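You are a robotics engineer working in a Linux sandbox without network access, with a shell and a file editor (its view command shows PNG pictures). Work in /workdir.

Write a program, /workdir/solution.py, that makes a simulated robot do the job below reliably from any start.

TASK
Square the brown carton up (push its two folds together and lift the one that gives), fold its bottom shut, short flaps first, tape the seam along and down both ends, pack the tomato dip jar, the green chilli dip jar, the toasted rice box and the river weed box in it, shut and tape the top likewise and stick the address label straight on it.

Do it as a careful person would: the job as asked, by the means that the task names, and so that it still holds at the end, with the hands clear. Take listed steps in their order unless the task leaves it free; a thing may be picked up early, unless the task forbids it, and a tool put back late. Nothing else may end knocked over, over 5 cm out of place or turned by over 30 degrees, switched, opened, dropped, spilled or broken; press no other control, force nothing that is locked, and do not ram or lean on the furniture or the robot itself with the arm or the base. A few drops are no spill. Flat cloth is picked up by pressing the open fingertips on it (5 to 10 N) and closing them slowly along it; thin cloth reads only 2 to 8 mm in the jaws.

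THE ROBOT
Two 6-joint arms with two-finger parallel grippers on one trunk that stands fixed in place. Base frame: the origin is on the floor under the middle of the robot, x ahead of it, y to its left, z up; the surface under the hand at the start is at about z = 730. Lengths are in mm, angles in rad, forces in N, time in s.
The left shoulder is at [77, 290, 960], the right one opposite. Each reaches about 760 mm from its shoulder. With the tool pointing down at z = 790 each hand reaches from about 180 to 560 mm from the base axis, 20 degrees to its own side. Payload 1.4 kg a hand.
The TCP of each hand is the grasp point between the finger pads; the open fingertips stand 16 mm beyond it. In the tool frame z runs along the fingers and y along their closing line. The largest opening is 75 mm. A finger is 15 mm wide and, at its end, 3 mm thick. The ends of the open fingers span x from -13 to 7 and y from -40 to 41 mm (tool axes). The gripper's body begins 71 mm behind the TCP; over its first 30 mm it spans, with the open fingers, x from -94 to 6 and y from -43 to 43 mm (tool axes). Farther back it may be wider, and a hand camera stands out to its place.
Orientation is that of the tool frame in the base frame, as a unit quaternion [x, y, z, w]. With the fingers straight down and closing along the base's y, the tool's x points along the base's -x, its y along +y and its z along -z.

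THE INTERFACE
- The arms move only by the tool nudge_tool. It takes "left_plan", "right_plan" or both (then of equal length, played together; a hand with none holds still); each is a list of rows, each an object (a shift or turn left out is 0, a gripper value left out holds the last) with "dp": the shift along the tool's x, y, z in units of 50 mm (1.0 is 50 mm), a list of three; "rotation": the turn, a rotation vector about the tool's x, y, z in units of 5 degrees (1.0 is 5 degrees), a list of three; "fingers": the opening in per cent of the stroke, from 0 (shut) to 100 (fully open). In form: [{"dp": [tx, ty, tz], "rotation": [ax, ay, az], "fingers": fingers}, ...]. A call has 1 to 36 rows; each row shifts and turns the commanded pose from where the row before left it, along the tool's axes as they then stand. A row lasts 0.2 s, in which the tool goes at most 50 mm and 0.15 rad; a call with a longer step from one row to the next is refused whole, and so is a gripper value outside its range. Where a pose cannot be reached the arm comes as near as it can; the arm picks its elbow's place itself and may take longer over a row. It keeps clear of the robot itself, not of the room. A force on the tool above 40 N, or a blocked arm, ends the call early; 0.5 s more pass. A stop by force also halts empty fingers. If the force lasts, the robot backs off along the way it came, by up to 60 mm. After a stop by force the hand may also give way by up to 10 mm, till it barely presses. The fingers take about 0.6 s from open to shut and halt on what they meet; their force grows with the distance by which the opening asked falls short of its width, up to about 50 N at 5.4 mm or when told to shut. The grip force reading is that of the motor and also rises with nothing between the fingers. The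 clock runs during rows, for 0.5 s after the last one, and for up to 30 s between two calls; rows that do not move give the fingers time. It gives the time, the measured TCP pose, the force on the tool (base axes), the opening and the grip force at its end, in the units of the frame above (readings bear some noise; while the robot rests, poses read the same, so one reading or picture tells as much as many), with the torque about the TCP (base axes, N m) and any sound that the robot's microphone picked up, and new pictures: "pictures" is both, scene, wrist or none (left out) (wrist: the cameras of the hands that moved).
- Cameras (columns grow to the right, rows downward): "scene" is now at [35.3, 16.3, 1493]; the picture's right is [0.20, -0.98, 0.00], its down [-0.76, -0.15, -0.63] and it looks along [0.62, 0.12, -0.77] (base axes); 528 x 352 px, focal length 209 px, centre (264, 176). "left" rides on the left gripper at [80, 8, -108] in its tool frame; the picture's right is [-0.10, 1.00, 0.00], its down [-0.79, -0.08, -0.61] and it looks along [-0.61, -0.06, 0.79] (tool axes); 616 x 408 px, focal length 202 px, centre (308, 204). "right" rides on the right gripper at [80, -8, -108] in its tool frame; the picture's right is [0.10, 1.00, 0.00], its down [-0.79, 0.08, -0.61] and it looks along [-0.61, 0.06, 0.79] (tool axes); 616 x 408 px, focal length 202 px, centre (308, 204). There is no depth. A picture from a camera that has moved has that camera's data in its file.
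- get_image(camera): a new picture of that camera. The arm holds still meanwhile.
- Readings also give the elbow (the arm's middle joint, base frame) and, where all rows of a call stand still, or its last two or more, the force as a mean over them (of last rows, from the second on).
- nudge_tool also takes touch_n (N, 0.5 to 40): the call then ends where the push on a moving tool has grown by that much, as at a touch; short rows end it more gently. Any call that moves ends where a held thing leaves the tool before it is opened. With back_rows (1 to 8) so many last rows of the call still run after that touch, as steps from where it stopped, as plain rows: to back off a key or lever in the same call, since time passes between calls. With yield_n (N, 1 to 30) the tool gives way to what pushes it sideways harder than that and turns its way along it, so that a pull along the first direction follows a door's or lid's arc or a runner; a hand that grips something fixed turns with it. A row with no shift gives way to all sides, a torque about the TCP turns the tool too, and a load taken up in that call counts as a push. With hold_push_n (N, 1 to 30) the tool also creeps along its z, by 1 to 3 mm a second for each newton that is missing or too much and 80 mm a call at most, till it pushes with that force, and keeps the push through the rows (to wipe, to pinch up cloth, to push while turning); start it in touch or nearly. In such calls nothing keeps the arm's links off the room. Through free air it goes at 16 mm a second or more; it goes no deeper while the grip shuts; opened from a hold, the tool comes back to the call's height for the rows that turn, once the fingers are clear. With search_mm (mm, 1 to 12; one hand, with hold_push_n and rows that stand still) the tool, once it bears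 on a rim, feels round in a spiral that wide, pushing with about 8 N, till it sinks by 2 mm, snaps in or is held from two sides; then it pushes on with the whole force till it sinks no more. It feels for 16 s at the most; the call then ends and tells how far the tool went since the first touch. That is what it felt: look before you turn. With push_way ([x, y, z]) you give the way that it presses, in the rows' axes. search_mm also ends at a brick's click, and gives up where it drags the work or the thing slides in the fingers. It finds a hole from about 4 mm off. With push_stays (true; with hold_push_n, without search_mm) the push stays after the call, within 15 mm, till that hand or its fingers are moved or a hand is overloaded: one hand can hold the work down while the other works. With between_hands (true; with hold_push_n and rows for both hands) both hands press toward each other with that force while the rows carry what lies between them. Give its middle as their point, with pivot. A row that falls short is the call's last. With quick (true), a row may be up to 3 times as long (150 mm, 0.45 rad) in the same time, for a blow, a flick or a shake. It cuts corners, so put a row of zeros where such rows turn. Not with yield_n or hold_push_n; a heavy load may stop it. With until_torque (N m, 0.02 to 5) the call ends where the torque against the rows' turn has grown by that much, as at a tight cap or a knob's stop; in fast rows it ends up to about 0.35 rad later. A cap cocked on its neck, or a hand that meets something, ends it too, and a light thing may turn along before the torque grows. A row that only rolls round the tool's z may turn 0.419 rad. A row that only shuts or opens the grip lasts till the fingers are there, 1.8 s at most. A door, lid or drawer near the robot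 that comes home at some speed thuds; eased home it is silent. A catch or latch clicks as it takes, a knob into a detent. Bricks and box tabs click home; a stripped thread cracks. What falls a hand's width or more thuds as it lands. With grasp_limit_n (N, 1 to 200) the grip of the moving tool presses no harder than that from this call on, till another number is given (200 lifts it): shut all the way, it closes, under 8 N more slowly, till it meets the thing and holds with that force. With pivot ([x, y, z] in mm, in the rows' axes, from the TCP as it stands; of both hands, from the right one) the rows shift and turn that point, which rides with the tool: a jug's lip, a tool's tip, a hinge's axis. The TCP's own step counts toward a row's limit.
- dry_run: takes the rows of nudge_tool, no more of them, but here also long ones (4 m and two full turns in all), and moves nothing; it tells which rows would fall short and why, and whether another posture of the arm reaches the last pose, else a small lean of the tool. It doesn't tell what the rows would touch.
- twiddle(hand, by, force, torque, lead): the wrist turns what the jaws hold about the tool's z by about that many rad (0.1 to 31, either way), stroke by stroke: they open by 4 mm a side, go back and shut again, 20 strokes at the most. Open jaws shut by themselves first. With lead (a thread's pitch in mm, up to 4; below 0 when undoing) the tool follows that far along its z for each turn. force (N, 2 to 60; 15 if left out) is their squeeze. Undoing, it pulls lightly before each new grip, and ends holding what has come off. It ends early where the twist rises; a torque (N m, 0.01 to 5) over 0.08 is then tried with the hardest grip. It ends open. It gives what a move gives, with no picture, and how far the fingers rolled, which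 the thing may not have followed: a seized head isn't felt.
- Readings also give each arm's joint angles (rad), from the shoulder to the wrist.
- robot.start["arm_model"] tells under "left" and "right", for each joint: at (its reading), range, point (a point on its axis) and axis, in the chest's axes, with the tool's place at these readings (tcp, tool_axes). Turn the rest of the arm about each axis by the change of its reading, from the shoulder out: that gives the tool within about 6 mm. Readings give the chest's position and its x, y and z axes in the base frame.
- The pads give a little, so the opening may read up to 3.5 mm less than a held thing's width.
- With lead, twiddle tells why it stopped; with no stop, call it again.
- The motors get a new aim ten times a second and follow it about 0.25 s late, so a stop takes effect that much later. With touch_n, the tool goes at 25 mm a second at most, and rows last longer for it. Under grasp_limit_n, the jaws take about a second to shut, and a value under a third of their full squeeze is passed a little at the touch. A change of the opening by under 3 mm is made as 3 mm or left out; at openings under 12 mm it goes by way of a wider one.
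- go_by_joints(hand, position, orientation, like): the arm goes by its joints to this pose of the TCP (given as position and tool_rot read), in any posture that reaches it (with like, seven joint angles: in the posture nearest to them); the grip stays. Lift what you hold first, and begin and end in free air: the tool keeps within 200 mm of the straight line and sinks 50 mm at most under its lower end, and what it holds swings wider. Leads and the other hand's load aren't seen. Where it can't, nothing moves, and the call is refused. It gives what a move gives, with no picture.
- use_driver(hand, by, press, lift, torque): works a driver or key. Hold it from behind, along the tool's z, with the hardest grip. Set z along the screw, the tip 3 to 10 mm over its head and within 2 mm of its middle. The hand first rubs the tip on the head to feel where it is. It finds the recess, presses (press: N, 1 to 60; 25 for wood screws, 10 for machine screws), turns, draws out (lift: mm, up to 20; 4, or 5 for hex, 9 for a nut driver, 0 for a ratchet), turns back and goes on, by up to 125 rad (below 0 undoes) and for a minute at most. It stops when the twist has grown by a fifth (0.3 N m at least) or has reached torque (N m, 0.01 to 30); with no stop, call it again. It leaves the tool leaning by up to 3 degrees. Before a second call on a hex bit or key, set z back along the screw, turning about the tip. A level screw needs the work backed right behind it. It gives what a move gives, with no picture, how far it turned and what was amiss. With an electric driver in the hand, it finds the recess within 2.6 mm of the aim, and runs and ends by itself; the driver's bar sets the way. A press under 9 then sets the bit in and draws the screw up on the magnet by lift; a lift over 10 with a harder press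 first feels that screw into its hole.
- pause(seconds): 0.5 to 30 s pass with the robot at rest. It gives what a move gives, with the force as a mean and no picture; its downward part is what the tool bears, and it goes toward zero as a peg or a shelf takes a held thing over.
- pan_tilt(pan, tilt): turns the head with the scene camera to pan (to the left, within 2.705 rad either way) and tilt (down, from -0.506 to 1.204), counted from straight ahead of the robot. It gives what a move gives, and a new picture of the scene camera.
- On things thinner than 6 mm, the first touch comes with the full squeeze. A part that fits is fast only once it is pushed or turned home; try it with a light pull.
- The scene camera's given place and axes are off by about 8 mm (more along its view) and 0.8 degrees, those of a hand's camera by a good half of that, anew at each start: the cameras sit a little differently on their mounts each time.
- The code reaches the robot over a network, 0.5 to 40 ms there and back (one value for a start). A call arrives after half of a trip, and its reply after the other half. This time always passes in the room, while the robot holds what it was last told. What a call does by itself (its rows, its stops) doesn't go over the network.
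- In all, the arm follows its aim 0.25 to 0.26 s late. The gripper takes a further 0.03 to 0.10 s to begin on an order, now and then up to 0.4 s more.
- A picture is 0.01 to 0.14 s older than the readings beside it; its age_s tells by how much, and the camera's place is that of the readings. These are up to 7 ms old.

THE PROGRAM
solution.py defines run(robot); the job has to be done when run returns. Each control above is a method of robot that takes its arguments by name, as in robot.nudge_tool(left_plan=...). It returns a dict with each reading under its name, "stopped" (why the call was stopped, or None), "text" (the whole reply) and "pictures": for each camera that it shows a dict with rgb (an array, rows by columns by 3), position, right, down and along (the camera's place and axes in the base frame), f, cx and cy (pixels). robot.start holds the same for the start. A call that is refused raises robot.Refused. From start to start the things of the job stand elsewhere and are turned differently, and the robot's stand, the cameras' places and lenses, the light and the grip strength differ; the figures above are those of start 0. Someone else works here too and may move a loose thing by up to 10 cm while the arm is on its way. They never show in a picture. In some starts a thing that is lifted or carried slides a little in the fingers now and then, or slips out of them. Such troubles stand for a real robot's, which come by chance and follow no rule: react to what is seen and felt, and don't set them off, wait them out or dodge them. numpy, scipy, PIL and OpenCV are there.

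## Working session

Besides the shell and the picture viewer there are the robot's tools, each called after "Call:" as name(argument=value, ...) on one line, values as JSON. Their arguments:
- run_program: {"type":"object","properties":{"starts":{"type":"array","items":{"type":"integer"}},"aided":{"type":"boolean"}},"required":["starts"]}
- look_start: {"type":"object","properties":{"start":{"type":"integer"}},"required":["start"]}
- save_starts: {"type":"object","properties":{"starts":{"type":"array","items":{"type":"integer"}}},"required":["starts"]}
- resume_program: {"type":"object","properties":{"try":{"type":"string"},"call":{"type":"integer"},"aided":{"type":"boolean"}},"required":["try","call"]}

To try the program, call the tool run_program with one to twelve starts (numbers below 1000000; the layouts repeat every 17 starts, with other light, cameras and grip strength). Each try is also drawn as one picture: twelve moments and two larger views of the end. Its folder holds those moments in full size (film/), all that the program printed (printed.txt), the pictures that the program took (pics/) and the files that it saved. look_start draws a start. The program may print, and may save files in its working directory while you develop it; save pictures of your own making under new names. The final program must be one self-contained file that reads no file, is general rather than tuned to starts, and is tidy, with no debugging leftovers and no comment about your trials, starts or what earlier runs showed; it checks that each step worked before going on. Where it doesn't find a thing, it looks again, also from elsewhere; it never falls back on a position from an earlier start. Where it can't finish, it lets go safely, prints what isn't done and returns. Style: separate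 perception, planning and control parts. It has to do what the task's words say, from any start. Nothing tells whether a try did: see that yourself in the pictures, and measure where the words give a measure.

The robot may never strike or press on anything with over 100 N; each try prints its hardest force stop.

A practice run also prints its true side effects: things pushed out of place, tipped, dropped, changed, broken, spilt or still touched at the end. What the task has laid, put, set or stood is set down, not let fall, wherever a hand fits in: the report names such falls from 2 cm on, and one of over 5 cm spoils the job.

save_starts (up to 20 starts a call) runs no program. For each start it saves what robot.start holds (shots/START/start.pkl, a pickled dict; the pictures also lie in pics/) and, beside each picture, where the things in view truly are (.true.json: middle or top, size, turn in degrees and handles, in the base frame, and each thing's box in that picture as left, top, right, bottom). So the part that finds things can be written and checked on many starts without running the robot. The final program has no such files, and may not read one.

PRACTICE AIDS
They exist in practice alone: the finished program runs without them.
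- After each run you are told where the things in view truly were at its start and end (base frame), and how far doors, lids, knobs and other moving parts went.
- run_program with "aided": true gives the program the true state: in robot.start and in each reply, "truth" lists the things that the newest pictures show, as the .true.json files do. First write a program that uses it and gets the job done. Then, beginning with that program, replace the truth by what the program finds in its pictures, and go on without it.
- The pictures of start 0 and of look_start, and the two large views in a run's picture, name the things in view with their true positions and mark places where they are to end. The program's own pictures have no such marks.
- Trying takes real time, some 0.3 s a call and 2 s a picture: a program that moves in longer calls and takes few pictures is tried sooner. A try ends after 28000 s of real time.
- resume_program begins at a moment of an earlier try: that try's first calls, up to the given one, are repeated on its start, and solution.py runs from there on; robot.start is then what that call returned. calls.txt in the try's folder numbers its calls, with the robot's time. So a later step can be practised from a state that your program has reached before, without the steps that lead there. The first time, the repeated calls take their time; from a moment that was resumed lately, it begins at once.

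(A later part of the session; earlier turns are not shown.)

```bash
cd /workdir && cat src/60_job.py
```

```text
# ======================================================================
# The job
# ======================================================================

class Job(Hands):
    """The steps of the job. Each can be begun anew after trouble."""
    ATTEMPTS = 5

    def __init__(self, rig):
        super().__init__(rig)
        self.place = self.pitches = self.gun_home = self.slope = None
        self.attempt = 0

    @property
    def carton(self):
        return self.world["carton"]

    def survey(self):
        """Find everything, and calibrate the arms and the cameras on it."""
        self.world.put(Thing("surroundings", [block((100, 900), (-900, 900), (0, 90)),
                                              block((690, 900), (-900, 900), (0, 400))]))
        self.park(self.left, self.right)
        first, views = self.eyes.find_table(), []
        if "carton" not in self.world.things:
            self.seek(Carton())
        for arm in (self.right, self.left):
            postures = self.plan.lookouts(arm, Planner.flat_frame(self.carton.pose).p, 11, (250, 400), 50)
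            while postures:
                q = postures.pop(int(np.argmin([np.abs(q - arm.q_goal).max() for q in postures])))
                try:
                    self.go(arm, q, 0)
                except Trouble:
                    continue
                views.append(self.rig.look(arm.name))
            self.park(arm)
        if not self.eyes.calibrate(first, views):
            raise Trouble("the cameras could not be calibrated")
        view = self.rig.look("scene")
        self.world.set_table(Table(view))
        for kind in (Gun(), Label(), *GOODS):
            if kind.name not in self.world.things:
                self.seek(kind)
            elif not self.eyes.fit([view], self.world[kind.name], leeway(2, 2), 8):
                self.locate(self.world[kind.name])
        self.place = self.plan.work_place()

    def seek(self, kind):
        """Look all over the table, with both hands' cameras, for a thing that has not been seen yet."""
        for arm, side in ((self.left, 1), (self.right, -1)):
            for q in self.plan.lookouts(arm, self.world.table.pose((-100, 200 * side, 0)), 3, (280, 420), 50):
                self.go(arm, q)
                if self.eyes.discover(self.rig.look(arm.name), kind):
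                    return self.park(arm)
            self.park(arm)
        raise Trouble(f"the {kind.name} was not found")

    # ---------------------------------------------------------------- making room

    def clear(self, rooms, better_not=()):
        """Take the goods out of some rooms, if possible to places outside further ones too. Tells whether all are out."""
        self.eyes.refresh()
        for _ in range(10):
            inside = [good for good in self.world.goods() if good.gap(rooms) < 0]
            if not (any(self.carry(good, self.plan.move_away, rooms, better_not) for good in inside)
                    or any(self.get_at(good, rooms) for good in inside)):
                return not inside
        return False

    def clear_work_place(self):
        rooms = self.plan.work_room(self.place)
        if not (self.clear(rooms) or self.clear(rooms[:1], rooms)):
            raise Trouble("the work place could not be cleared")

    def get_at(self, good, rooms):
        """Make it easier to take a good: take a neighbour away, or pull it nearer. Tells whether there was a way."""
        def plan(packet):
            arm, touch, _ = chosen = best_of(self.plan.pulls(packet), f"reach the {packet.name}")
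            return chosen, lambda packet: {arm: Go(touch.pose(packet.pose, 30 * Z), 0)}

        around = [*rooms, Solid(good.pose, (190, 190, 400), True)]
        for other in sorted(self.world.goods(), key=lambda other: norm(other.pose.p - good.pose.p))[1:]:
            if other.gap(around[-1:]) < 0 and self.carry(other, self.plan.move_away, around):
                return True
        if isinstance(good, Jar) or not self.plan.pulls(good):
            return False
        packet, (arm, touch, goal) = self.approach(good.name, plan)
        self.drag(packet.pose, goal, {arm: touch}, 3.5)
        return bool(self.locate(packet.at(goal), arm))

    def fetch(self, good, choice, *details):
        """Pick a good up with the hold that a choice gives for it. Returns its hand and its goal, or None if there is no choice."""
        def plan(now):
            chosen = first if now is good else choice(now, *details)
            if not chosen:
                raise Trouble(f"no way was found to take the {good.name}")
            return chosen, lambda now: {chosen[0].arm: Go(chosen[0].hover(now.pose), chosen[0].opening)}

        first = choice(good, *details)
        if not first:
            return None
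        seen, (hold, goal) = self.approach(good.name, plan)
        self.pick(seen, hold)
        return hold.arm, goal

    def carry(self, good, choice, *details):
        """Put a good elsewhere on the table. Tells whether the choice gave a way to do so."""
        fetched = self.fetch(good, choice, *details)
        return fetched and self.locate(self.set_down(*fetched), fetched[0])

    def make_room(self):
        """Drag the flat carton to where both hands can square it, with the goods out of their way."""
        def here():
            return Planner.flat_frame(self.carton.pose)

        def squaring_room(frame):
            return [solid.placed(frame) for solid in self.plan.squaring_room()]

        work_room, far_room = self.plan.work_room(self.place), self.plan.far_room(self.place)
        self.locate(self.carton)
        for _ in range(3):
            if self.plan.fold_pitches(here()):
                far = any(good.gap(far_room) < 0 for good in self.world.goods())
                return far and self.clear(far_room + squaring_room(here()), work_room)
            goal, haste = self.plan.squaring_place()
            if not self.clear(Planner.swept_room(here(), goal, haste) + squaring_room(goal), work_room):
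                raise Trouble("no room could be made for squaring the carton")
            for _ in range(6):
                if self.plan.fold_pitches(here()) or np.all(np.less(here().gap(goal), (4, 0.03))):
                    break
                self.drag_carton(goal, haste)
        raise Trouble("the flat carton could not be brought to a place where it can be squared")

    def drag_carton(self, goal, haste):
        def plan(carton):
            start = Planner.flat_frame(carton.pose)
            length, angle = start.gap(goal)
            end = slide(start, goal, np.minimum(1, min(0.65 / (angle + 1e-3), 1 / haste if length > 40 else 1)), haste)
            touches = self.plan.carton_drag(start, end)
            return (touches, end), lambda carton: {
                arm: Go(touch.pose(Planner.flat_frame(carton.pose), 30 * Z), 0) for arm, touch in touches.items()}
        carton, (touches, end) = self.approach("carton", plan)
        self.drag(Planner.flat_frame(carton.pose), end, touches, 4.0)
        self.locate(carton.at(end * Planner.flat_frame(carton.pose).inverse() * carton.pose), self.left, self.right)

    # ---------------------------------------------------------------- squaring and standing

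    def square_up(self):
        if self.carton.shear < 15:
            self.make_room()
            self.open_up()
        if self.carton.shear < 80:
            self.overbend()

    def take_folds(self, fold, height):
        """Bring a fingertip of each hand against its fold; a function of the shear tells where the right one is."""
        def folds(carton):
            return Folds(Planner.flat_frame(carton.pose), (self.left, self.right), self.pitches, height)

        def plan(carton):
            self.pitches = self.plan.fold_pitches(Planner.flat_frame(carton.pose)) or self.pitches
            return None, lambda carton: folds(carton).legs((-192, 18), fold(carton.shear) + (13, 22))

        carton, _ = self.approach("carton", plan, spread=Carton.LOOSE if self.carton.shear > 8 else leeway(10, 6))
        hands, place = folds(carton), fold(carton.shear)
        self.move_all(hands.legs((-192, -1), place + (13, 0), -1.5 * Z, -1.5 * Z), speed=30)
        (_, low), (_, high) = hands.tips()
        self.move_all(hands.legs((-179, low), (place[0], high), 1.5 * (X - Z), -1.5 * (X + Z)), speed=30)
        return hands

    def open_up(self):
        """Push the flat carton's folds together and lift the right one."""
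        def push(rise, force):
            """Have the right fold where it is when its wall has risen by that angle."""
            place = fold + Carton.WIDTH * vec(cos(rise) - 1, sin(rise) - sin(Carton.FLAT))
            way = unit(vec(foot[0] - place[0], 0, (foot[1] - place[1]) * np.interp(rise, (50, 80), (1, 0))))
            self.bear(hands.legs(foot, place, -force * way[0] * X - Z, force * way), speed=80)

        def gave():
            return fold[0] - foot[0] - norm(np.subtract(*hands.tips())) > 6

        hands = self.take_folds(lambda shear: vec(179, 5), (None, 11.0, 8.5)[self.attempt % 3])
        foot, fold = hands.tips()
        push(Carton.FLAT, 3.5)
        push(7, 10)
        for rise, force in ((8, 13), (14, 13), (22, 12), (30, 10), (36, 9), (43, 8)):
            push(rise, force if gave() else 14 + self.attempt)
        if not gave():
            for rise, force in ((30, 4), (15, 3), (3, 1)):
                push(rise, force)
            raise Trouble("the fold did not give")
        for rise, force in ((55, 7), (70, 5), (85, 3.5), (65, 1.5), (45, 0), (30, 0)):
            push(rise, force)
        self.move_all(hands.legs((-205, 25), (165, 105), 0 * Z, 0 * Z), speed=80)
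        self.see_shear(35, 20, 50, Carton.FLAT)
        if self.carton.shear < 15:
            raise Trouble("the carton fell flat again")

    def overbend(self):
        """Bend the walls of the half open carton beyond square, so that they spring back to it.

        The left hand holds the carton till they stand upright; from there the right one presses it on the table."""
        hands = self.take_folds(Folds.hook, Folds.HOOK)
        foot = hands.tips()[0]
        for shear in np.linspace(self.carton.shear, 88, 4)[1:]:
            self.bear(hands.legs(foot, Folds.hook(shear), 3.5 * X - Z, -3.5 * X - 1.5 * Z), speed=80)
        self.bear(hands.legs(foot, Folds.hook(92), -Z, -2.5 * X - 8 * Z), speed=80)
        self.world.put(self.carton.folded(shear=92))
        self.move(self.left, [hands.leg(-1, place, 0 * Z) for place in Planner.FOLD_WAYS[-1][-2:]])
        self.park(self.left)
        for shear in (105, 120, 133):
            self.bear({self.right: hands.leg(1, Folds.hook(shear), -X - 7 * Z)}, speed=80)
        self.rig.call("pause", seconds=4)
        self.bear({self.right: hands.leg(1, Folds.hook(125) + (0, 3), 0 * Z)}, speed=80)
        self.move(self.right, [hands.leg(1, Folds.hook(shear) + (0, 140 - shear)) for shear in (115, 90)], speed=60)
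        self.see_shear(90, 70, 50)
        if self.carton.shear < 80:
            raise Trouble("the carton did not stay square")

    def see_shear(self, *shears):
        """Take the hands away and see how far the carton stays open, the likeliest shear being named first."""
        self.world.put(self.carton.folded(shear=shears[0]))
        self.park(self.left, self.right)
        self.eyes.find_among([self.carton.folded(shear=shear) for shear in shears])
        self.locate(self.carton, self.left, spread=Carton.LOOSE)

    def set_up(self, end):
        """Stand the carton at the work place with an end up."""
        for _ in range(6):
            upward = self.carton.pose.R[2, 1] * Carton.ENDS[end]
            if upward > 0.7:
                self.clear_work_place()
                return self.bring_to_place(end)
            if upward < -0.7:
                self.tip_over()
            else:
                self.clear(self.plan.work_room(self.place)[:1], self.plan.work_room(self.place))
                self.upend(end)
        raise Trouble(f"the carton does not stand with its {end} up")

    def upend(self, end):
        """Take the lying carton by its upper long flap and stand it with that end up."""
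        def entry(carton, wall, hold, bend):
            return Pose((carton.flap(wall, end) * hold.pose).p, (carton.flap(wall, end, bend) * hold.pose).R)

        def plan(carton):
            wall, hold, bend, _ = chosen = self.plan.upend(end, self.place)
            return chosen, lambda carton: {hold.arm: Go(entry(carton, wall, hold, bend).backed(hold.way_in), hold.opening)}

        carton, (wall, hold, bend, goal) = self.approach("carton", plan, spread=Carton.LOOSE)
        arm = hold.arm
        self.move(arm, entry(carton, wall, hold, bend), speed=80)
        self.move(arm, Go((carton.flap(wall, end, bend) * hold.pose).moved(8 * Z), 30), speed=60)
        self.grip_card(hold)
        self.move(arm, [carton.at(Planner.upending(carton, end, goal, part)).flap(wall, end, bend * max(0, 1 - 3 * part))
                        * hold.pose for part in np.linspace(0.1, 0.9, 9)], speed=120)
        self.stand(carton.at(goal).folded({(wall, end): 0}), wall, end, hold)

    def tip_over(self):
        """Lay the upturned carton on its far wall."""
        self.lead_pinched(Planner.PINCH_AT, self.plan.tipping, hanging=(2, 3, 4))

    def lead_pinched(self, at, way, hanging=()):
        """Lead the carton between a fingertip of each hand through the poses that a way gives for it."""
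        def legs(frame, gap=0, force=0, lift=0):
            ways = {arm: -np.sign(touch.point[0]) * frame.R[:, 0] for arm, touch in touches.items()}
            return {arm: Go(touch.pose(frame, -gap * ways[arm]), 0, force * ways[arm] + lift * Z, touch.tip)
                    for arm, touch in touches.items()}

        def plan(carton):
            touches.update(self.plan.pinch(at, way(carton)))
            return None, lambda carton: legs(carton.pose, 30)

        touches, force = {}, Planner.PINCH
        carton, _ = self.approach("carton", plan, spread=Carton.LOOSE)
        frames = way(carton)
        self.move_all(legs(carton.pose), speed=50)
        self.bear(legs(carton.pose, 0, force))
        for i in range(1, len(frames.p)):
            self.move_all(legs(frames[i], 0, force, Carton.WEIGHT / 2 * (i in hanging)), speed=40, rest=3 * (i in hanging))
        self.bear(legs(frames[-1]))
        self.move_all(legs(frames[-1], 35), speed=80)
        self.locate(self.world.put(carton.at(frames[-1].moved(3 * Z * bool(hanging)))), spread=Carton.LOOSE)

    def stand(self, carton, wall, end, hold):
        """Lower the carton, held by a flap, to where it is to stand, and let it go."""
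        self.world.put(carton)
        self.move(hold.arm, carton.flap(wall, end) * hold.pose, speed=50)
        self.move(hold.arm, hold.arm.goal.moved(max(0, -hold.arm.lag[2] - 2) * Z), speed=80)
        self.rig.settle(hold.arm, within=3.5, tries=2)
        self.release(Hold(hold.arm, hold.pose, 30, 60))
        self.locate(carton, hold.arm, spread=Carton.LOOSE)

    def bring_to_place(self, end, slack=(14, 0.1)):
        """Take the standing carton to the work place, unless it is there but for some slack (mm and rad)."""
        goal = self.carton.standing(self.place, end)
        for leniency in (1, 1.2, 1.5, 2):
            if np.all(np.less(self.carton.pose.gap(goal), leniency * vec(*slack))):
                return
            self.clear_work_place()
            if self.world.packed or min(self.carton.flaps[wall, end] for wall in Carton.long_walls(end)) > 20:
                self.lead_pinched(20 * Carton.ENDS[end] * Y, lambda carton: carton.pose.towards(goal, np.linspace(0, 1, 3)))
            else:
                self.carry_by_flap(end, goal)
        raise Trouble("the carton could not be brought to the work place")

    def keep_in_place(self, end, turn=0.2):
        """Bring the carton back if it has strayed far, or at all after trouble."""
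        self.bring_to_place(end, (14, min(turn, 0.1)) if self.attempt else (28, turn))

    def carry_by_flap(self, end, goal):
        def plan(carton):
            wall, hold = chosen = self.plan.shift(end, goal)
            return chosen, lambda carton: {hold.arm: Go(hold.hover(carton.flap(wall, end)), hold.opening)}

        carton, (wall, hold) = self.approach("carton", plan, spread=Carton.LOOSE)
        self.move(hold.arm, carton.flap(wall, end) * hold.pose, speed=80)
        self.grip_card(hold)
        self.move(hold.arm, [(carton.at(carton.pose.towards(goal, part)).flap(wall, end) * hold.pose).moved(22 * Z)
                             for part in np.linspace(0, 1, 4)], speed=100)
        self.stand(carton.at(goal), wall, end, hold)
```

```bash
cd /workdir && cat src/36_closing.py src/62_closing.py
```

```text
class Fold:
    """Shut fingertips on the face of a short flap, at some place along its hinge."""
    TIP = FINGER[:4].mean(0)

    def __init__(self, wall, end, along, R):
        self.wall, self.end, self.along, self.R = wall, end, along, R

    def pose(self, carton, angle, gap=0):
        """The tool's pose with the flap at an angle."""
        flap = carton.flap(self.wall, self.end, angle)
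        depth = (apply(np.swapaxes(self.R, -1, -2), flap.R[:, 2]) @ (FINGER[:4] - self.TIP).T).max(-1)
        place = np.broadcast_arrays(self.along, np.interp(angle, (90, 135), (55, 64)), -Carton.CARD / 2 - depth - gap)
        return tip_pose(flap(np.stack(place, -1)), self.R, self.TIP)


class ClosingPlanner(Planner):
    """Plans the folding and the taping of the carton's upper end."""
    RIGHTED, CREASED, HELD_DOWN, OVERBENT, TUCKED, TURNED = 20.0, 92.0, 97.0, 146.0, 48.0, 69.0

    def leftward(self, wall, end):
        """The sign of the way to the left along a long flap."""
        carton = self.world["carton"]
        return -np.sign(carton.flap(wall, end).R[:, 0] @ carton.pose.R[:, 0])

    def flap_aims(self, arm, wall, end, alongs):
        """Places along a flap, which count away from the robot or to the right, with tool turns and their costs."""
        carton = self.world["carton"]
        along, pitch, swing, roll = grid(alongs, range(-6, 61, 6), range(-36, 37, 6), range(-120, 121, 15))
        flap, away = carton.flap(wall, end, 0), carton.flap(Carton.long_walls(end)[0], end, 0).R[:, 2]
        R = down(heading(flap.p - arm.model.chain.base), pitch) @ rx(swing) @ rz(roll)
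        cost = 0.5 * (1 + R[:, 2, 2]) + np.abs(roll) / 900 + np.abs(along - alongs[0]) / 100
        return np.sign(flap.R[:, 0] @ (away + carton.pose.R[:, 0])) * along, R, cost

    def bent_demand(self, arm, wall, end, angle, poses):
        """A hand's fingers may touch a flap at an angle, and nothing else. Short flaps give way under a long one."""
        covered = {(short, end): 135 for short in ("left", "right") if wall in Carton.long_walls(end)}
        carton = self.world["carton"].folded({(wall, end): angle, **covered})
        panels = {key: panel.placed(carton.pose) for key, panel in carton.panels().items()}
        other = self.other(arm)
        space = self.space(arm, 0, skip=[carton.name], other=other.balls() if other.busy else None)
        space.near = [panels.pop((wall, end))]
        space.solids += panels.values()
        return Demand(space, [poses], 10, 0.2)

    def crease(self, wall, end):
        """A hand, and the flat end of its fingertips across the edge of a flap, which they take down by weight alone."""
        carton, options = self.world["carton"], []
        inward = carton.flap(wall, end, 0).R[:, 2]
        long = ((self.right, (30, 50, 70, 85)), (self.left, (0, -30, -50, -70)))
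        for arm, alongs in long if wall in Carton.long_walls(end) else ((self.right, (0,)),):
            along, R, cost = self.flap_aims(arm, wall, end, alongs)
            cost += 4 * (R[:, :, 1] @ inward) ** 2 + 6 * R[:, 2, 0] ** 2
            touch = Touch(np.column_stack([along, 0 * along + Carton.FLAP, 0 * along - Carton.CARD / 2]), R, Fold.TIP)
            demands = [self.bent_demand(arm, wall, end, angle, touch.pose(carton.flap(wall, end, angle)))
                       for angle in np.linspace(carton.flaps[wall, end], self.CREASED, 4)]
            options += [(score, arm, Touch(touch.point[row], R[row], touch.tip)) for row, score in ranked(demands, cost)]
        return best_of(options, f"crease the {wall} flap")

    def fold(self, wall, end, target, alongs):
        """How the right hand pushes a creased flap further. If it is to hold it, it leaves room for turning the far flap."""
        carton, far = self.world["carton"], Carton.long_walls(end)[1]
        along, R, cost = self.flap_aims(self.right, wall, end, alongs)
        folds = Fold(wall, end, along, R)
        demands = [self.bent_demand(self.right, wall, end, angle, folds.pose(carton, angle))
                   for angle in np.linspace(carton.flaps[wall, end], target, 5)]
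        for angle in (20, self.TUCKED) * (target == self.HELD_DOWN):
            turned = carton.folded({(far, end): angle})
            space = Space(self.right.model, 0, [turned.panels()[far, end].placed(carton.pose)],
                          other=self.left.balls([turned.flap(far, end) * self.left.holds[1].pose]))
            demands.append(Demand(space, [folds.pose(carton, target)], 10, 0.2))
        row = choose(f"fold the {wall} flap", demands, cost)
        return Fold(wall, end, along[row], R[row])

    def righting(self, wall, end):
        """A hold on a flap that leans outward, by which to bend it back."""
        carton, options = self.world["carton"], []
        along, slant, flip = grid((-40, -20, 0, 20, 40), range(-70, 71, 10), (0, 180))
        grips = self.flap_grips(along, slant, flip, 58)
        way = [carton.flap(wall, end, angle) * grips for angle in (None, 0, self.RIGHTED)]
        for arm in (self.left, self.right):
            space = self.space(arm, 24, skip=[carton.name], other=None)
            space.solids += [panel.placed(carton.pose) for key, panel in carton.panels().items() if key != (wall, end)]
            demands = [Demand(self.space(arm, 40, other=None), [way[0].backed(65), way[0]], 6, 0.15),
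                       Demand(space, way + [way[1].backed(65)], 10, 0.15)]
            options += [(score, Hold(arm, grips[row], 40, 65)) for row, score in ranked(demands, np.abs(along) / 200 + np.abs(slant) / 500)]
        return best_of(options, f"bend the {wall} flap back")[0]

    def flap_turn(self, wall, end):
        """The left hand's hold on the left end of a long flap, by which it turns the flap down."""
        carton = self.world["carton"].folded({("left", end): 60})
        slant, flip = grid(range(60, 91, 5), (0, 180))
        grips = self.flap_grips(self.leftward(wall, end) * 91, -self.leftward(wall, end) * slant, flip, 47)
        way = [carton.flap(wall, end, angle) * grips for angle in (None, 42, self.TURNED)]
        demands = [Demand(self.space(self.left, 30, put=[carton], other=None), [way[0].backed(55), way[0]], 6, 0.15),
                   Demand(self.space(self.left, 20, skip=[carton.name], other=None), way + [way[1].backed(55)], 10, 0.15)]
        return Hold(self.left, grips[choose("turn a long flap down", demands, np.abs(slant - 85) / 60)], 30, 55)

    # ---------------------------------------------------------------- folding an end shut

    def fold_flaps(self, end):
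        """Fold the short flaps in, then crease the long ones over them.

        The right flap is bent so far that it stays down. The left one is held down till a long flap covers it."""
        near, far = Carton.long_walls(end)
        self.keep_in_place(end)
        if self.carton.flaps[far, end] < 20 or self.carton.flaps["left", end] < 66:
            self.fold_short_flaps(far, end)
        self.crease_flap(far, end)
        self.crease_flap(near, end)

    def fold_short_flaps(self, far, end):
        plan = self.plan
        self.crease_flap("left", end)
        self.crease_flap("right", end)
        hold = self.take_flap(far, end, plan.flap_turn)
        if self.carton.flaps["right", end] < 72:
            self.leave_flap(self.push_flap("right", end, plan.OVERBENT, (52, 44)))
        fold = self.push_flap("left", end, plan.HELD_DOWN, (-30, -38))
        self.turn_flap(hold, far, end, plan.TUCKED)
        self.leave_flap(fold, 85)
        self.park(self.right)
        self.turn_flap(hold, far, end, plan.TURNED)
        self.let_flap_go(hold, far, end, Carton.rest_after(plan.TURNED))

    def crease_flap(self, wall, end):
        """Crease a flap till it stays bent."""
        key = (wall, end)

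        def plan(carton):
            arm, touch = chosen = self.plan.crease(*key)
            return chosen, lambda carton: {arm: Go(touch.pose(carton.flap(*key), 15 * Z), 0)}

        for least in (44, 34, 34, 34, 34):
            if self.carton.flaps[key] > least:
                return
            carton, (arm, touch) = self.approach("carton", plan, spread=Carton.LOOSE)
            if carton.flaps[key] < -9:
                self.right_flap(*key)
            elif carton.flaps[key] <= least:
                self.weigh_down(arm, touch, *key)
                self.locate(self.carton, arm, spread=Carton.LOOSE)
        raise Trouble(f"the {wall} flap could not be creased")

    def weigh_down(self, arm, touch, wall, end):
        """Take a flap down by its edge. A push from straight above neither slides the carton nor shears it."""
        carton, key = self.carton, (wall, end)
        start, rest, full = carton.flaps[key], Carton.rest_after(self.plan.CREASED), carton.wall(wall)[1] / 26

        def along_arc(angles, weights):
            return [Go(touch.pose(carton.flap(*key, angle)), push=-weight * Z, at=touch.tip) for angle, weight in zip(angles, weights)]

        angles = np.linspace(start, self.plan.CREASED, 10)
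        way = along_arc(angles, full * np.interp(angles - start, (0, 30), (1 if start < 10 else 0.35, 1)))
        self.move(arm, [touch.pose(carton.flap(*key)), way[0]], speed=50)
        for first in (1, 4, 7):
            self.move(arm, way[first:first + 3], speed=14)
            _, out, inward = carton.flap(*key, 0).local(arm.pose(touch.tip))
            if not 52 < np.hypot(out, inward) < 95:
                raise Trouble(f"the fingers came off the {wall} flap")
            self.world.put(carton.folded({key: max(start, Carton.rest_after(np.degrees(np.arctan2(inward, out))))}))
        angles = np.linspace(self.plan.CREASED, rest, 5)[1:]
        self.move(arm, [*along_arc(angles, (angles - rest) / 14), touch.pose(carton.flap(*key, rest), 30 * Z)], speed=70)

    def push_flap(self, wall, end, target, alongs):
        """Push a creased flap further with the right hand, while the left one holds the carton and bears that push."""
        key, arm, holder = (wall, end), self.right, self.left

        def plan(carton):
            fold = self.plan.fold(*key, target, alongs)
            return fold, lambda carton: {arm: Go(fold.pose(carton, carton.flaps[key], 15), 0)}

        start, fold = self.approach("carton", plan, spread=Carton.LOOSE)
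        angle, held, extra = start.flaps[key], holder.pose.p, 0.0
        self.move(arm, fold.pose(start, angle), speed=60)
        for _ in range(20):
            goal = min(angle + (13 if angle < 100 else 10), target + 5)
            pose, way = fold.pose(self.carton, goal), start.flap(*key, (angle + 2 * goal) / 3).R[:, 2]
            push = way * np.clip(Carton.bending_force(goal, start.flaps[key]) + extra, 0, 12)
            self.bear({arm: Go(pose, push=push),
                       holder: Go(push=-push * (1, 1, 0) - 3.5 * Z, at=holder.goal.local(pose.p) / 2)}, speed=25)
            carton = start.at(start.pose.moved((holder.pose.p - held) * (1, 1, 0)))
            angle = carton.pushed_to(*key, arm.pose)
            self.world.put(carton.folded({key: angle}))
            extra += 0.3 * np.radians(goal - angle) * 60 / arm.lead_of(way, FINGERTIP)
            if angle > target - 1.5:
                return fold
        raise Trouble(f"the {wall} flap did not go down")

    def leave_flap(self, fold, rest=None):
        """Let a pushed flap come back to where it rests, and lift the fingers off it."""
        key, carton = (fold.wall, fold.end), self.carton
        rest = rest or Carton.rest_after(carton.flaps[key])
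        way = [Go(fold.pose(carton, angle), push=0 * Z) for angle in np.linspace(carton.flaps[key], rest, 4)]
        self.move_all({self.right: way + [fold.pose(carton, rest, 40)], self.left: Go(push=-3.5 * Z, at=0 * Z)}, speed=80)
        self.world.put(carton.folded({key: rest}))

    def take_flap(self, wall, end, choice):
        """Grip a flap with the hold that a choice gives for it."""
        def plan(carton):
            hold = choice(wall, end)
            return hold, lambda carton: {hold.arm: Go(hold.hover(carton.flap(wall, end)), hold.opening)}

        carton, hold = self.approach("carton", plan, spread=Carton.LOOSE)
        self.move(hold.arm, carton.flap(wall, end) * hold.pose, speed=80)
        self.grip_card(hold)
        return hold

    def right_flap(self, wall, end):
        """Bend back a flap that leans outward."""
        hold = self.take_flap(wall, end, self.plan.righting)
        self.turn_flap(hold, wall, end, self.plan.RIGHTED)
        self.let_flap_go(hold, wall, end, 0)
        self.locate(self.carton, hold.arm, spread=Carton.LOOSE)

    def turn_flap(self, hold, wall, end, angle, weight=4.5):
        """Turn a gripped flap about its hinge, with some weight on it to keep the carton in place."""
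        carton, now = self.carton, self.carton.gripped_at(wall, end, hold.arm.goal)
        grip = carton.flap(wall, end, now).inverse() * hold.arm.goal
        self.move(hold.arm, [Go(carton.flap(wall, end, step) * grip, push=-weight * Z, at=0 * Z)
                             for step in np.linspace(now, angle, 5)[1:]], speed=40, spin=0.22)
        self.world.put(carton.folded({(wall, end): angle}))

    def let_flap_go(self, hold, wall, end, rest):
        self.turn_flap(hold, wall, end, rest, 0.0)
        self.release(Hold(hold.arm, hold.pose, 24, hold.way_in))

    def shut_flaps(self, stroke):
        """Press both long flaps down with the left hand's open fingers, and keep them down."""
        end = stroke.end

        def plan(carton):
            touch = self.plan.shutting(stroke)
            return touch, lambda carton: {self.left: Go(touch.pose(carton.seam(end), 75 * Z), 75)}

        carton, touch = self.approach("carton", plan, spread=Carton.LOOSE)
        arm, seam, opening = self.left, carton.seam(end), 75
        for _ in range(16):
            height = seam.local(arm.pose(touch.tip))[2]
            if height < 9:
                self.bear({arm: Go(touch.pose(seam), 24, self.plan.holding(0 * Z), touch.tip)}, speed=70)
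                self.world.put(carton.folded({(wall, end): 90 for wall in Carton.HINGE}))
                return touch
            opening = min(opening, np.interp(height, (4, 14, 24, 32, 38), (24, 32, 46, 60, 75)))
            push = arm.push + 0.9 * arm.error(touch.tip)
            self.move(arm, Go(touch.pose(seam, (height - 14) * Z), opening, push * min(1, 10.5 / norm(push)), touch.tip), speed=70)
        raise Trouble("the long flaps did not go down")
```

```bash
cd /workdir && cat src/37_taping.py src/63_taping.py
```

```text
class Stroke:
    """The way of the gun's roller over a shut end: up the right wall, along the seam and down the left wall.

    A step is: along the seam, height over it, the gun's tilt, the way of pressing (90 is down), and the force.
    The roller goes round the corners unloaded, since the soft arm would let it snap over them.
    At the end the gun tilts till its blade cuts the tape."""
    FIRST, FORCE, WEIGHT = 5.5, 7.0, 7.5

    def __init__(self, end, hold, tilt):
        self.end, self.hold, first, force, weight = end, hold, self.FIRST, self.FORCE, self.WEIGHT
        self.waiting = ((-165, -45, -8, 0, 0),)
        self.first = ((-145, -60, -8, 0, 0), (-120.5, -60, -8, 0, 0), (-120.5, -60, -8, 0, first), (-120.5, -36, -8, 0, first),
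                      (-120.5, -13, -8, 0, first), (-120.5, -13, -8, 0, 0), (-123, 24, -8, 0, 0), (-92, 24, -8, 90, 0),
                      (-92, 13, -8, 90, 0), (-92, 13, -8, 90, weight), (-60, 13, -4, 90, weight), (-20, 13, 0, 90, weight))
        self.middle = ((20, 13, 18, 90, weight), (58, 13, 37, 90, weight), (80, 13, 48, 90, weight), (96, 13, 56, 90, weight),
                       (96, 14, 57, 90, 0), (124, 16, (57 + tilt) / 2, 90, 0), (124, -14, tilt, 180, 0))
        low = np.maximum(tilt - 8, 57)
        self.last = ((120.5, -14, tilt, 180, 0), (120.5, -14, tilt, 180, force), (120.5, -38, (tilt + low) / 2, 180, force),
                     (120.5, -62, low, 180, force), (120.5, -62, 45, 180, 4), (125, -62, 33, 180, 4), (125, -62, 33, 180, 0))
        self.leaving = ((160, -50, 35, 180, 0),)

    def poses(self, carton, steps):
        """The tool's poses at some steps."""
        seam, turns = carton.seam(self.end), [ry(step[2]) @ axes(Y, -Z) for step in steps]
        return [seam * Pose(vec(step[0], 0, step[1]) - R @ Gun.ROLLER, R) * self.hold.pose for step, R in zip(steps, turns)]


class TapingPlanner(ClosingPlanner):
    """Plans the work with the tape gun, which the right hand holds from behind."""
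    HOLDING, LIGHT, HAULING = 9.5, 2.0, 10.0

    @staticmethod
    def gun_grips(along, yaw, pitch):
        return Pose(np.stack(np.broadcast_arrays(along, -16.0, 27.0), -1), down(yaw, pitch))

    def gun_demand(self, poses):
        """The right hand takes up or lays down the gun."""
        space = self.space(self.right, 55, touch=[World.TOP], skip=["tape gun"], other=None)
        space.held = None
        return Demand(space, [poses.backed(70), poses, poses.moved(30 * Z)], 10, 0.15)

    def stroke(self, end):
        """The stroke that is within reach with a hold near the gun's weight, and its handle low under the left arm."""
        along, pitch, tilt = grid((-62, -76, -90), range(-8, -33, -6), (58, 66, 74, 82))
        strokes = Stroke(end, Hold(self.right, self.gun_grips(along, 180, pitch), 55, 70), tilt)
        poses = strokes.poses(self.world["carton"], strokes.waiting + strokes.first[::6] + strokes.middle[::2] + strokes.last[::3] + strokes.leaving)
        demand = Demand(self.space(self.right, 22, skip=["tape gun"], other=None), poses, 20, 0.25)
        row = choose("lead the tape gun", [demand], -along / 200 - pitch / 400 - tilt / 100)
        return Stroke(end, Hold(self.right, strokes.hold.pose[row], 55, 70), tilt[row])

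    def takes_gun(self, hold):
        return bool(ranked([self.gun_demand(Pose.stack([self.world["tape gun"].pose * hold.pose]))], 0))

    def gun_holds(self, pose):
        """The holds from ahead on the gun at a pose, each with its score."""
        along, pitch = grid((-48, -60), (0, 15, 30, 45))
        grips, cost = self.gun_grips(along, 0, pitch), np.abs(pitch - 25) / 200 - along / 200
        return [(Hold(self.right, grips[row], 55, 70), score)
                for row, score in ranked([self.gun_demand(pose * grips)], cost, len(cost))]

    def gun_turn(self, goals, costs=0, demands=()):
        """A hold from ahead on the gun, and the one of some poses to which it is carried."""
        return best_of([(score + merit, hold, goals[i]) for hold, merit in self.gun_holds(self.world["tape gun"].pose)
                        for i, score in ranked([self.gun_demand(goals * hold.pose), *demands], costs)], "turn the tape gun")

    def gun_haul(self, home):
        """Open fingertips on the gun's roll, to slide it between a home where its handle is out of reach and a pose where it is not."""
        gun, solids = self.world["tape gun"], self.world.solids("table", "tape gun")
        dx, dy, yaw, pitch = grid(range(-200, 201, 25), range(-200, 201, 25), range(0, 360, 30), (0, 15, 30, 42))
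        shifts, touch = np.column_stack([dx, dy, 0 * dx]), Touch(Gun.ROLL + 28 * Z, down(yaw, pitch), vec(6.5, 0, 16))
        goals = home.moved(shifts)
        gap = np.min([gun.gap(solids, home.moved(part * shifts)) for part in (0.5, 1)], 0)
        inset = self.world.table.inset(goals[:, None](vec(Gun.ROLL, Gun.ROLLER))).min(1)
        demands = [Demand(self.space(self.right, 60, skip=[gun.name], other=None),
                          [touch.pose(home, 30 * Z), touch.pose(home), touch.pose(goals)], 12, 0.15),
                   self.gun_demand(goals * self.gun_grips(-48, 0, 0))]
        cost = norm(shifts) / 600 + np.abs(shifts @ home.R[:, 1]) / 300 + pitch / 200 + np.maximum(0, 30 - gap) / 50
        row = choose("reach the tape gun", demands, np.where((gap > 5) & (inset > 30), cost, np.inf))
        return Touch(touch.point, touch.R[row], touch.tip), goals[row]

    def gun_turn_for(self, hold):
        """How to turn the gun so that it can be taken with a hold from behind."""
        gun = self.world["tape gun"]
        dx, dy, yaw = grid(range(-90, 241, 30), range(-120, 91, 30), range(20, 91, 10))
        goals = Pose(gun.pose(Gun.BALANCE) + np.column_stack([dx, dy, 0 * dx]), rz(yaw)) * Pose(-Gun.BALANCE)
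        gap = gun.gap([*self.world.solids("table", gun.name), self.work_room(self.place_of(self.world["carton"]))[0]], goals)
        inset = self.world.table.inset(goals[:, None](vec(Gun.ROLL, Gun.ROLLER, (-30, -3, 0)))).min(1)
        cost = np.hypot(dx, dy) / 600 + yaw / 400 + np.maximum(0, 40 - gap) / 100 + np.maximum(0, 50 - inset) / 100
        return self.gun_turn(goals, np.where((gap > 8) & (inset > 15), cost, np.inf), [self.gun_demand(goals * hold.pose)])

    def beside_gun(self, what, touch, opening, cost, stroke, steps, presses):
        """The best of some touches of the left hand on a shut end, while the gun is at some steps.

        The robot keeps its arms apart by their commands, which lead the pressing hands by far."""
        carton, left, right = self.world["carton"].sealed(stroke.end), self.left, self.right
        seam, poses = carton.seam(stroke.end), stroke.poses(carton, steps)
        demands = [Demand(self.space(left, opening, touch=[carton], other=joined(right.balls(poses, 22))),
                          [touch.pose(seam, 25 * Z), touch.pose(seam)], 15, 0.2)]
        for press, least in presses:
            other = body_balls(right.model, right.model.inverse(right.model.leading(
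                Pose.stack(poses), press, stroke.hold.pose.local(Gun.ROLLER)))[0], 22)
            leading = left.model.leading(touch.pose(seam), self.holding(press, least), touch.tip)
            demands.append(Demand(Space(left.model, 0, [], other=joined(other)), [leading], 55, 0.05))
        strain = left.model.strain(left.model.lead(demands[0].q[:, 1], self.holding(press), touch.tip))[:, 0]
        row = choose(what, demands, cost + strain / 4 + 3 * np.maximum(0, strain - 1) + slipperiness(touch.R, -Z))
        return Touch(touch.point[row], touch.R[row], touch.tip[row])

    def shutting(self, stroke):
        """The left hand's fingertips astride the seam, where they hold both long flaps down."""
        seam = self.world["carton"].seam(stroke.end)
        along, lean = grid((55, 70, 85), range(20, 41, 4))
        R = seam.R @ axes(np.column_stack([-sin(lean), 0 * lean, -cos(lean)]), X)
        touch = Touch(np.column_stack([along, 0 * along, 0 * along]), R, np.tile((6.5, 0, 16), (len(R), 1)))
        presses = ((0 * X, self.HOLDING), (-Stroke.WEIGHT * Z, self.HOLDING))
        return self.beside_gun("hold the flaps shut", touch, 60, along / 500 - lean / 100, stroke, stroke.first[-1:], presses)

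    def steadying(self, stroke):
        """A left fingertip on the shut end, which holds the carton against the roller on its left wall."""
        seam = self.world["carton"].seam(stroke.end)
        turns = aims(self.left, seam.p, range(10, 71, 10), range(-60, 61, 15))
        turns = turns[slipperiness(turns, -Z) < 1.5]
        along, aside, row = grid((-25, 0, 25, 50), (-10, -30, -50), range(len(turns)))
        R = turns[row.astype(int)]
        touch = Touch(np.column_stack([along, aside, 0 * along]), R, foremost(R, -Z))
        presses = ((0 * X, self.LIGHT), (-Stroke.FORCE * seam.R[:, 0], self.LIGHT))
        return self.beside_gun("steady the carton", touch, 0, -aside / 200, stroke, stroke.last[:5], presses)

    @staticmethod
    def veering(seam, touch):
        """The roller's push on the left wall for each newton of it. It veers toward the steadying fingertip,
        lest the carton turn about that."""
        along, aside, _ = touch.point
        return seam.R @ vec(-1, np.clip(0.7 * aside / (Carton.HALF[0] - along), -0.45, 0.45), 0)

    def holding(self, press, least=HOLDING):
        """The left hand's force on the carton while the roller presses on it. The table bears the rest."""
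        sideways = press * (1, 1, 0)
        return -np.interp(norm(sideways), (0, Stroke.FIRST), (least, self.HOLDING)) * Z - 0.72 * sideways

    # ---------------------------------------------------------------- taping

    def take_gun(self, plan):
        """Pick the gun up. The plan gives a hold and anything else, and that is returned."""
        def approach(gun):
            hold, _ = chosen = plan()
            return chosen, lambda gun: {hold.arm: Go(hold.hover(gun.pose), hold.opening)}

        gun, (hold, rest) = self.approach("tape gun", approach)
        self.gun_home = self.gun_home or gun.pose
        self.pick(gun, hold)
        return rest

    def lay_gun(self, goal):
        self.locate(self.set_down(self.right, goal), self.right)

    def haul_gun(self, touch, goal):
        """Slide the gun by its roll."""
        def hover(gun):
            return {self.right: Go(touch.pose(gun.pose, 30 * Z), 60)}

        gun, _ = self.approach("tape gun", lambda gun: (None, hover))
        self.gun_home = self.gun_home or gun.pose
        self.drag(gun.pose, goal, {self.right: touch}, self.plan.HAULING)
        self.locate(gun.at(goal), self.right)

    def tape(self, end):
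        """Shut the long flaps and tape them: up the right wall, along the seam and down the left wall."""
        plan, right = self.plan, self.right
        self.keep_in_place(end, 0.065)
        stroke = plan.stroke(end)
        if not plan.takes_gun(stroke.hold):
            if not plan.gun_holds(self.world["tape gun"].pose):
                self.haul_gun(*plan.gun_haul(self.world["tape gun"].pose))
            self.lay_gun(self.take_gun(lambda: plan.gun_turn_for(stroke.hold)))
        rest = self.take_gun(lambda: (stroke.hold, self.world["tape gun"].pose))
        stroke.hold = right.holds[1]
        self.go(right, stroke.poses(self.carton, stroke.waiting)[0])
        touch = self.shut_flaps(stroke)
        self.go(right, stroke.poses(self.carton, stroke.first)[0])
        self.rig.settle(right)
        self.eyes.check_grip(right)
        self.lead_gun(stroke, touch)
        self.lay_gun(rest)
        self.check_tape(end)

    def check_tape(self, end):
        """See that the long flaps have stayed down, and that the seam and both tails show tape."""
        self.park(self.right)
        untaped = self.carton
        shares = [self.eyes.taped_share("scene", end, 0) if self.eyes.find(untaped.sealed(end)) else 0]
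        if shares[0] < 0.5:
            self.world.put(untaped.at(self.carton.pose))
            raise Trouble(f"the {end} did not stay shut")
        seam = self.carton.seam(end)
        for arm, side in ((self.right, -1), (self.left, 1)) * bool(shares[0] > 0.92):
            for q in self.plan.lookouts(arm, seam((108 * side, 0, -30)), 1, (150, 240), 30, 1.2 * side * seam.R[:, 0]):
                self.go(arm, q)
                shares.append(self.eyes.taped_share(arm.name, end, side))
                self.park(arm)
        if shares[0] <= 0.92 or min(shares) < 0.7:
            raise Trouble(f"the tape on the {end} has a gap")

    def return_gun(self):
        def at_home():
            return self.gun_home is None or np.all(np.less(self.world["tape gun"].pose.gap(self.gun_home), (25, 0.25)))

        if at_home():
            return
        touch, goal = (None, self.gun_home) if self.plan.gun_holds(self.gun_home) else self.plan.gun_haul(self.gun_home)
        if self.plan.gun_holds(self.world["tape gun"].pose):
            self.lay_gun(self.take_gun(lambda: self.plan.gun_turn(Pose.stack([goal]))))
        if touch:
            self.haul_gun(touch, self.gun_home)
        if not at_home():
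            raise Trouble("the tape gun is not in its place")

    def lead_gun(self, stroke, shutting):
        """The left hand holds the flaps shut till the tape does, and then the carton while its left wall is taped."""
        plan, left = self.plan, self.left
        self.roll(stroke, stroke.first, shutting, plan.HOLDING)
        self.lift_off(left, shutting)
        self.park(left)
        self.roll(stroke, stroke.middle)
        steadying, seam = plan.steadying(stroke), self.carton.seam(stroke.end)
        self.go(left, steadying.pose(seam, 25 * Z), 0)
        self.rig.settle(left, within=2)
        self.move(left, [steadying.pose(seam), Go(push=-plan.LIGHT * Z, at=steadying.tip)], speed=50)
        self.roll(stroke, stroke.last, steadying, plan.LIGHT)
        self.lift_off(left, steadying)
        self.park(left)
        self.roll(stroke, stroke.leaving)

    def roll(self, stroke, steps, touch=None, least=0):
        """Lead the gun's roller through some steps. The left hand, if it has a touch on the carton, bears the roller's push.

        If the carton gives way to the roller all the same, the rest of the stroke follows it."""
        arm, drag, given = self.right, 0.3, 0 * X
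        roller = stroke.hold.pose.local(Gun.ROLLER)
        for step in steps:
            angle, force = step[3:]
            inward, ahead = vec((cos(angle), 0, -sin(angle)), (sin(angle), 0, cos(angle))) @ self.carton.seam(stroke.end).R.T
            if not force:
                self.world.put(self.carton.at(self.carton.pose.moved(given)))
            press = force * (self.plan.veering(self.carton.seam(stroke.end), touch) if angle == 180 and force else inward)
            legs = {arm: Go(stroke.poses(self.carton, [step])[0], push=press + drag * (force > 0) * ahead, at=roller)}
            if touch:
                legs[self.left] = Go(push=self.plan.holding(press, least), at=touch.tip)
            self.bear(legs, speed=45)
            lag = arm.goal(roller) - arm.pose(roller)
            drag = np.clip(drag + 0.6 * (lag @ ahead) / arm.lead_of(ahead, roller), 0, 2)
            given = inward * (force > 0 and angle != 90) * np.interp(-lag @ inward, (2, 6, 50), (0, 9, 53))
            if norm(lag + given) > 28:
                raise Trouble("the roller left its way")
```

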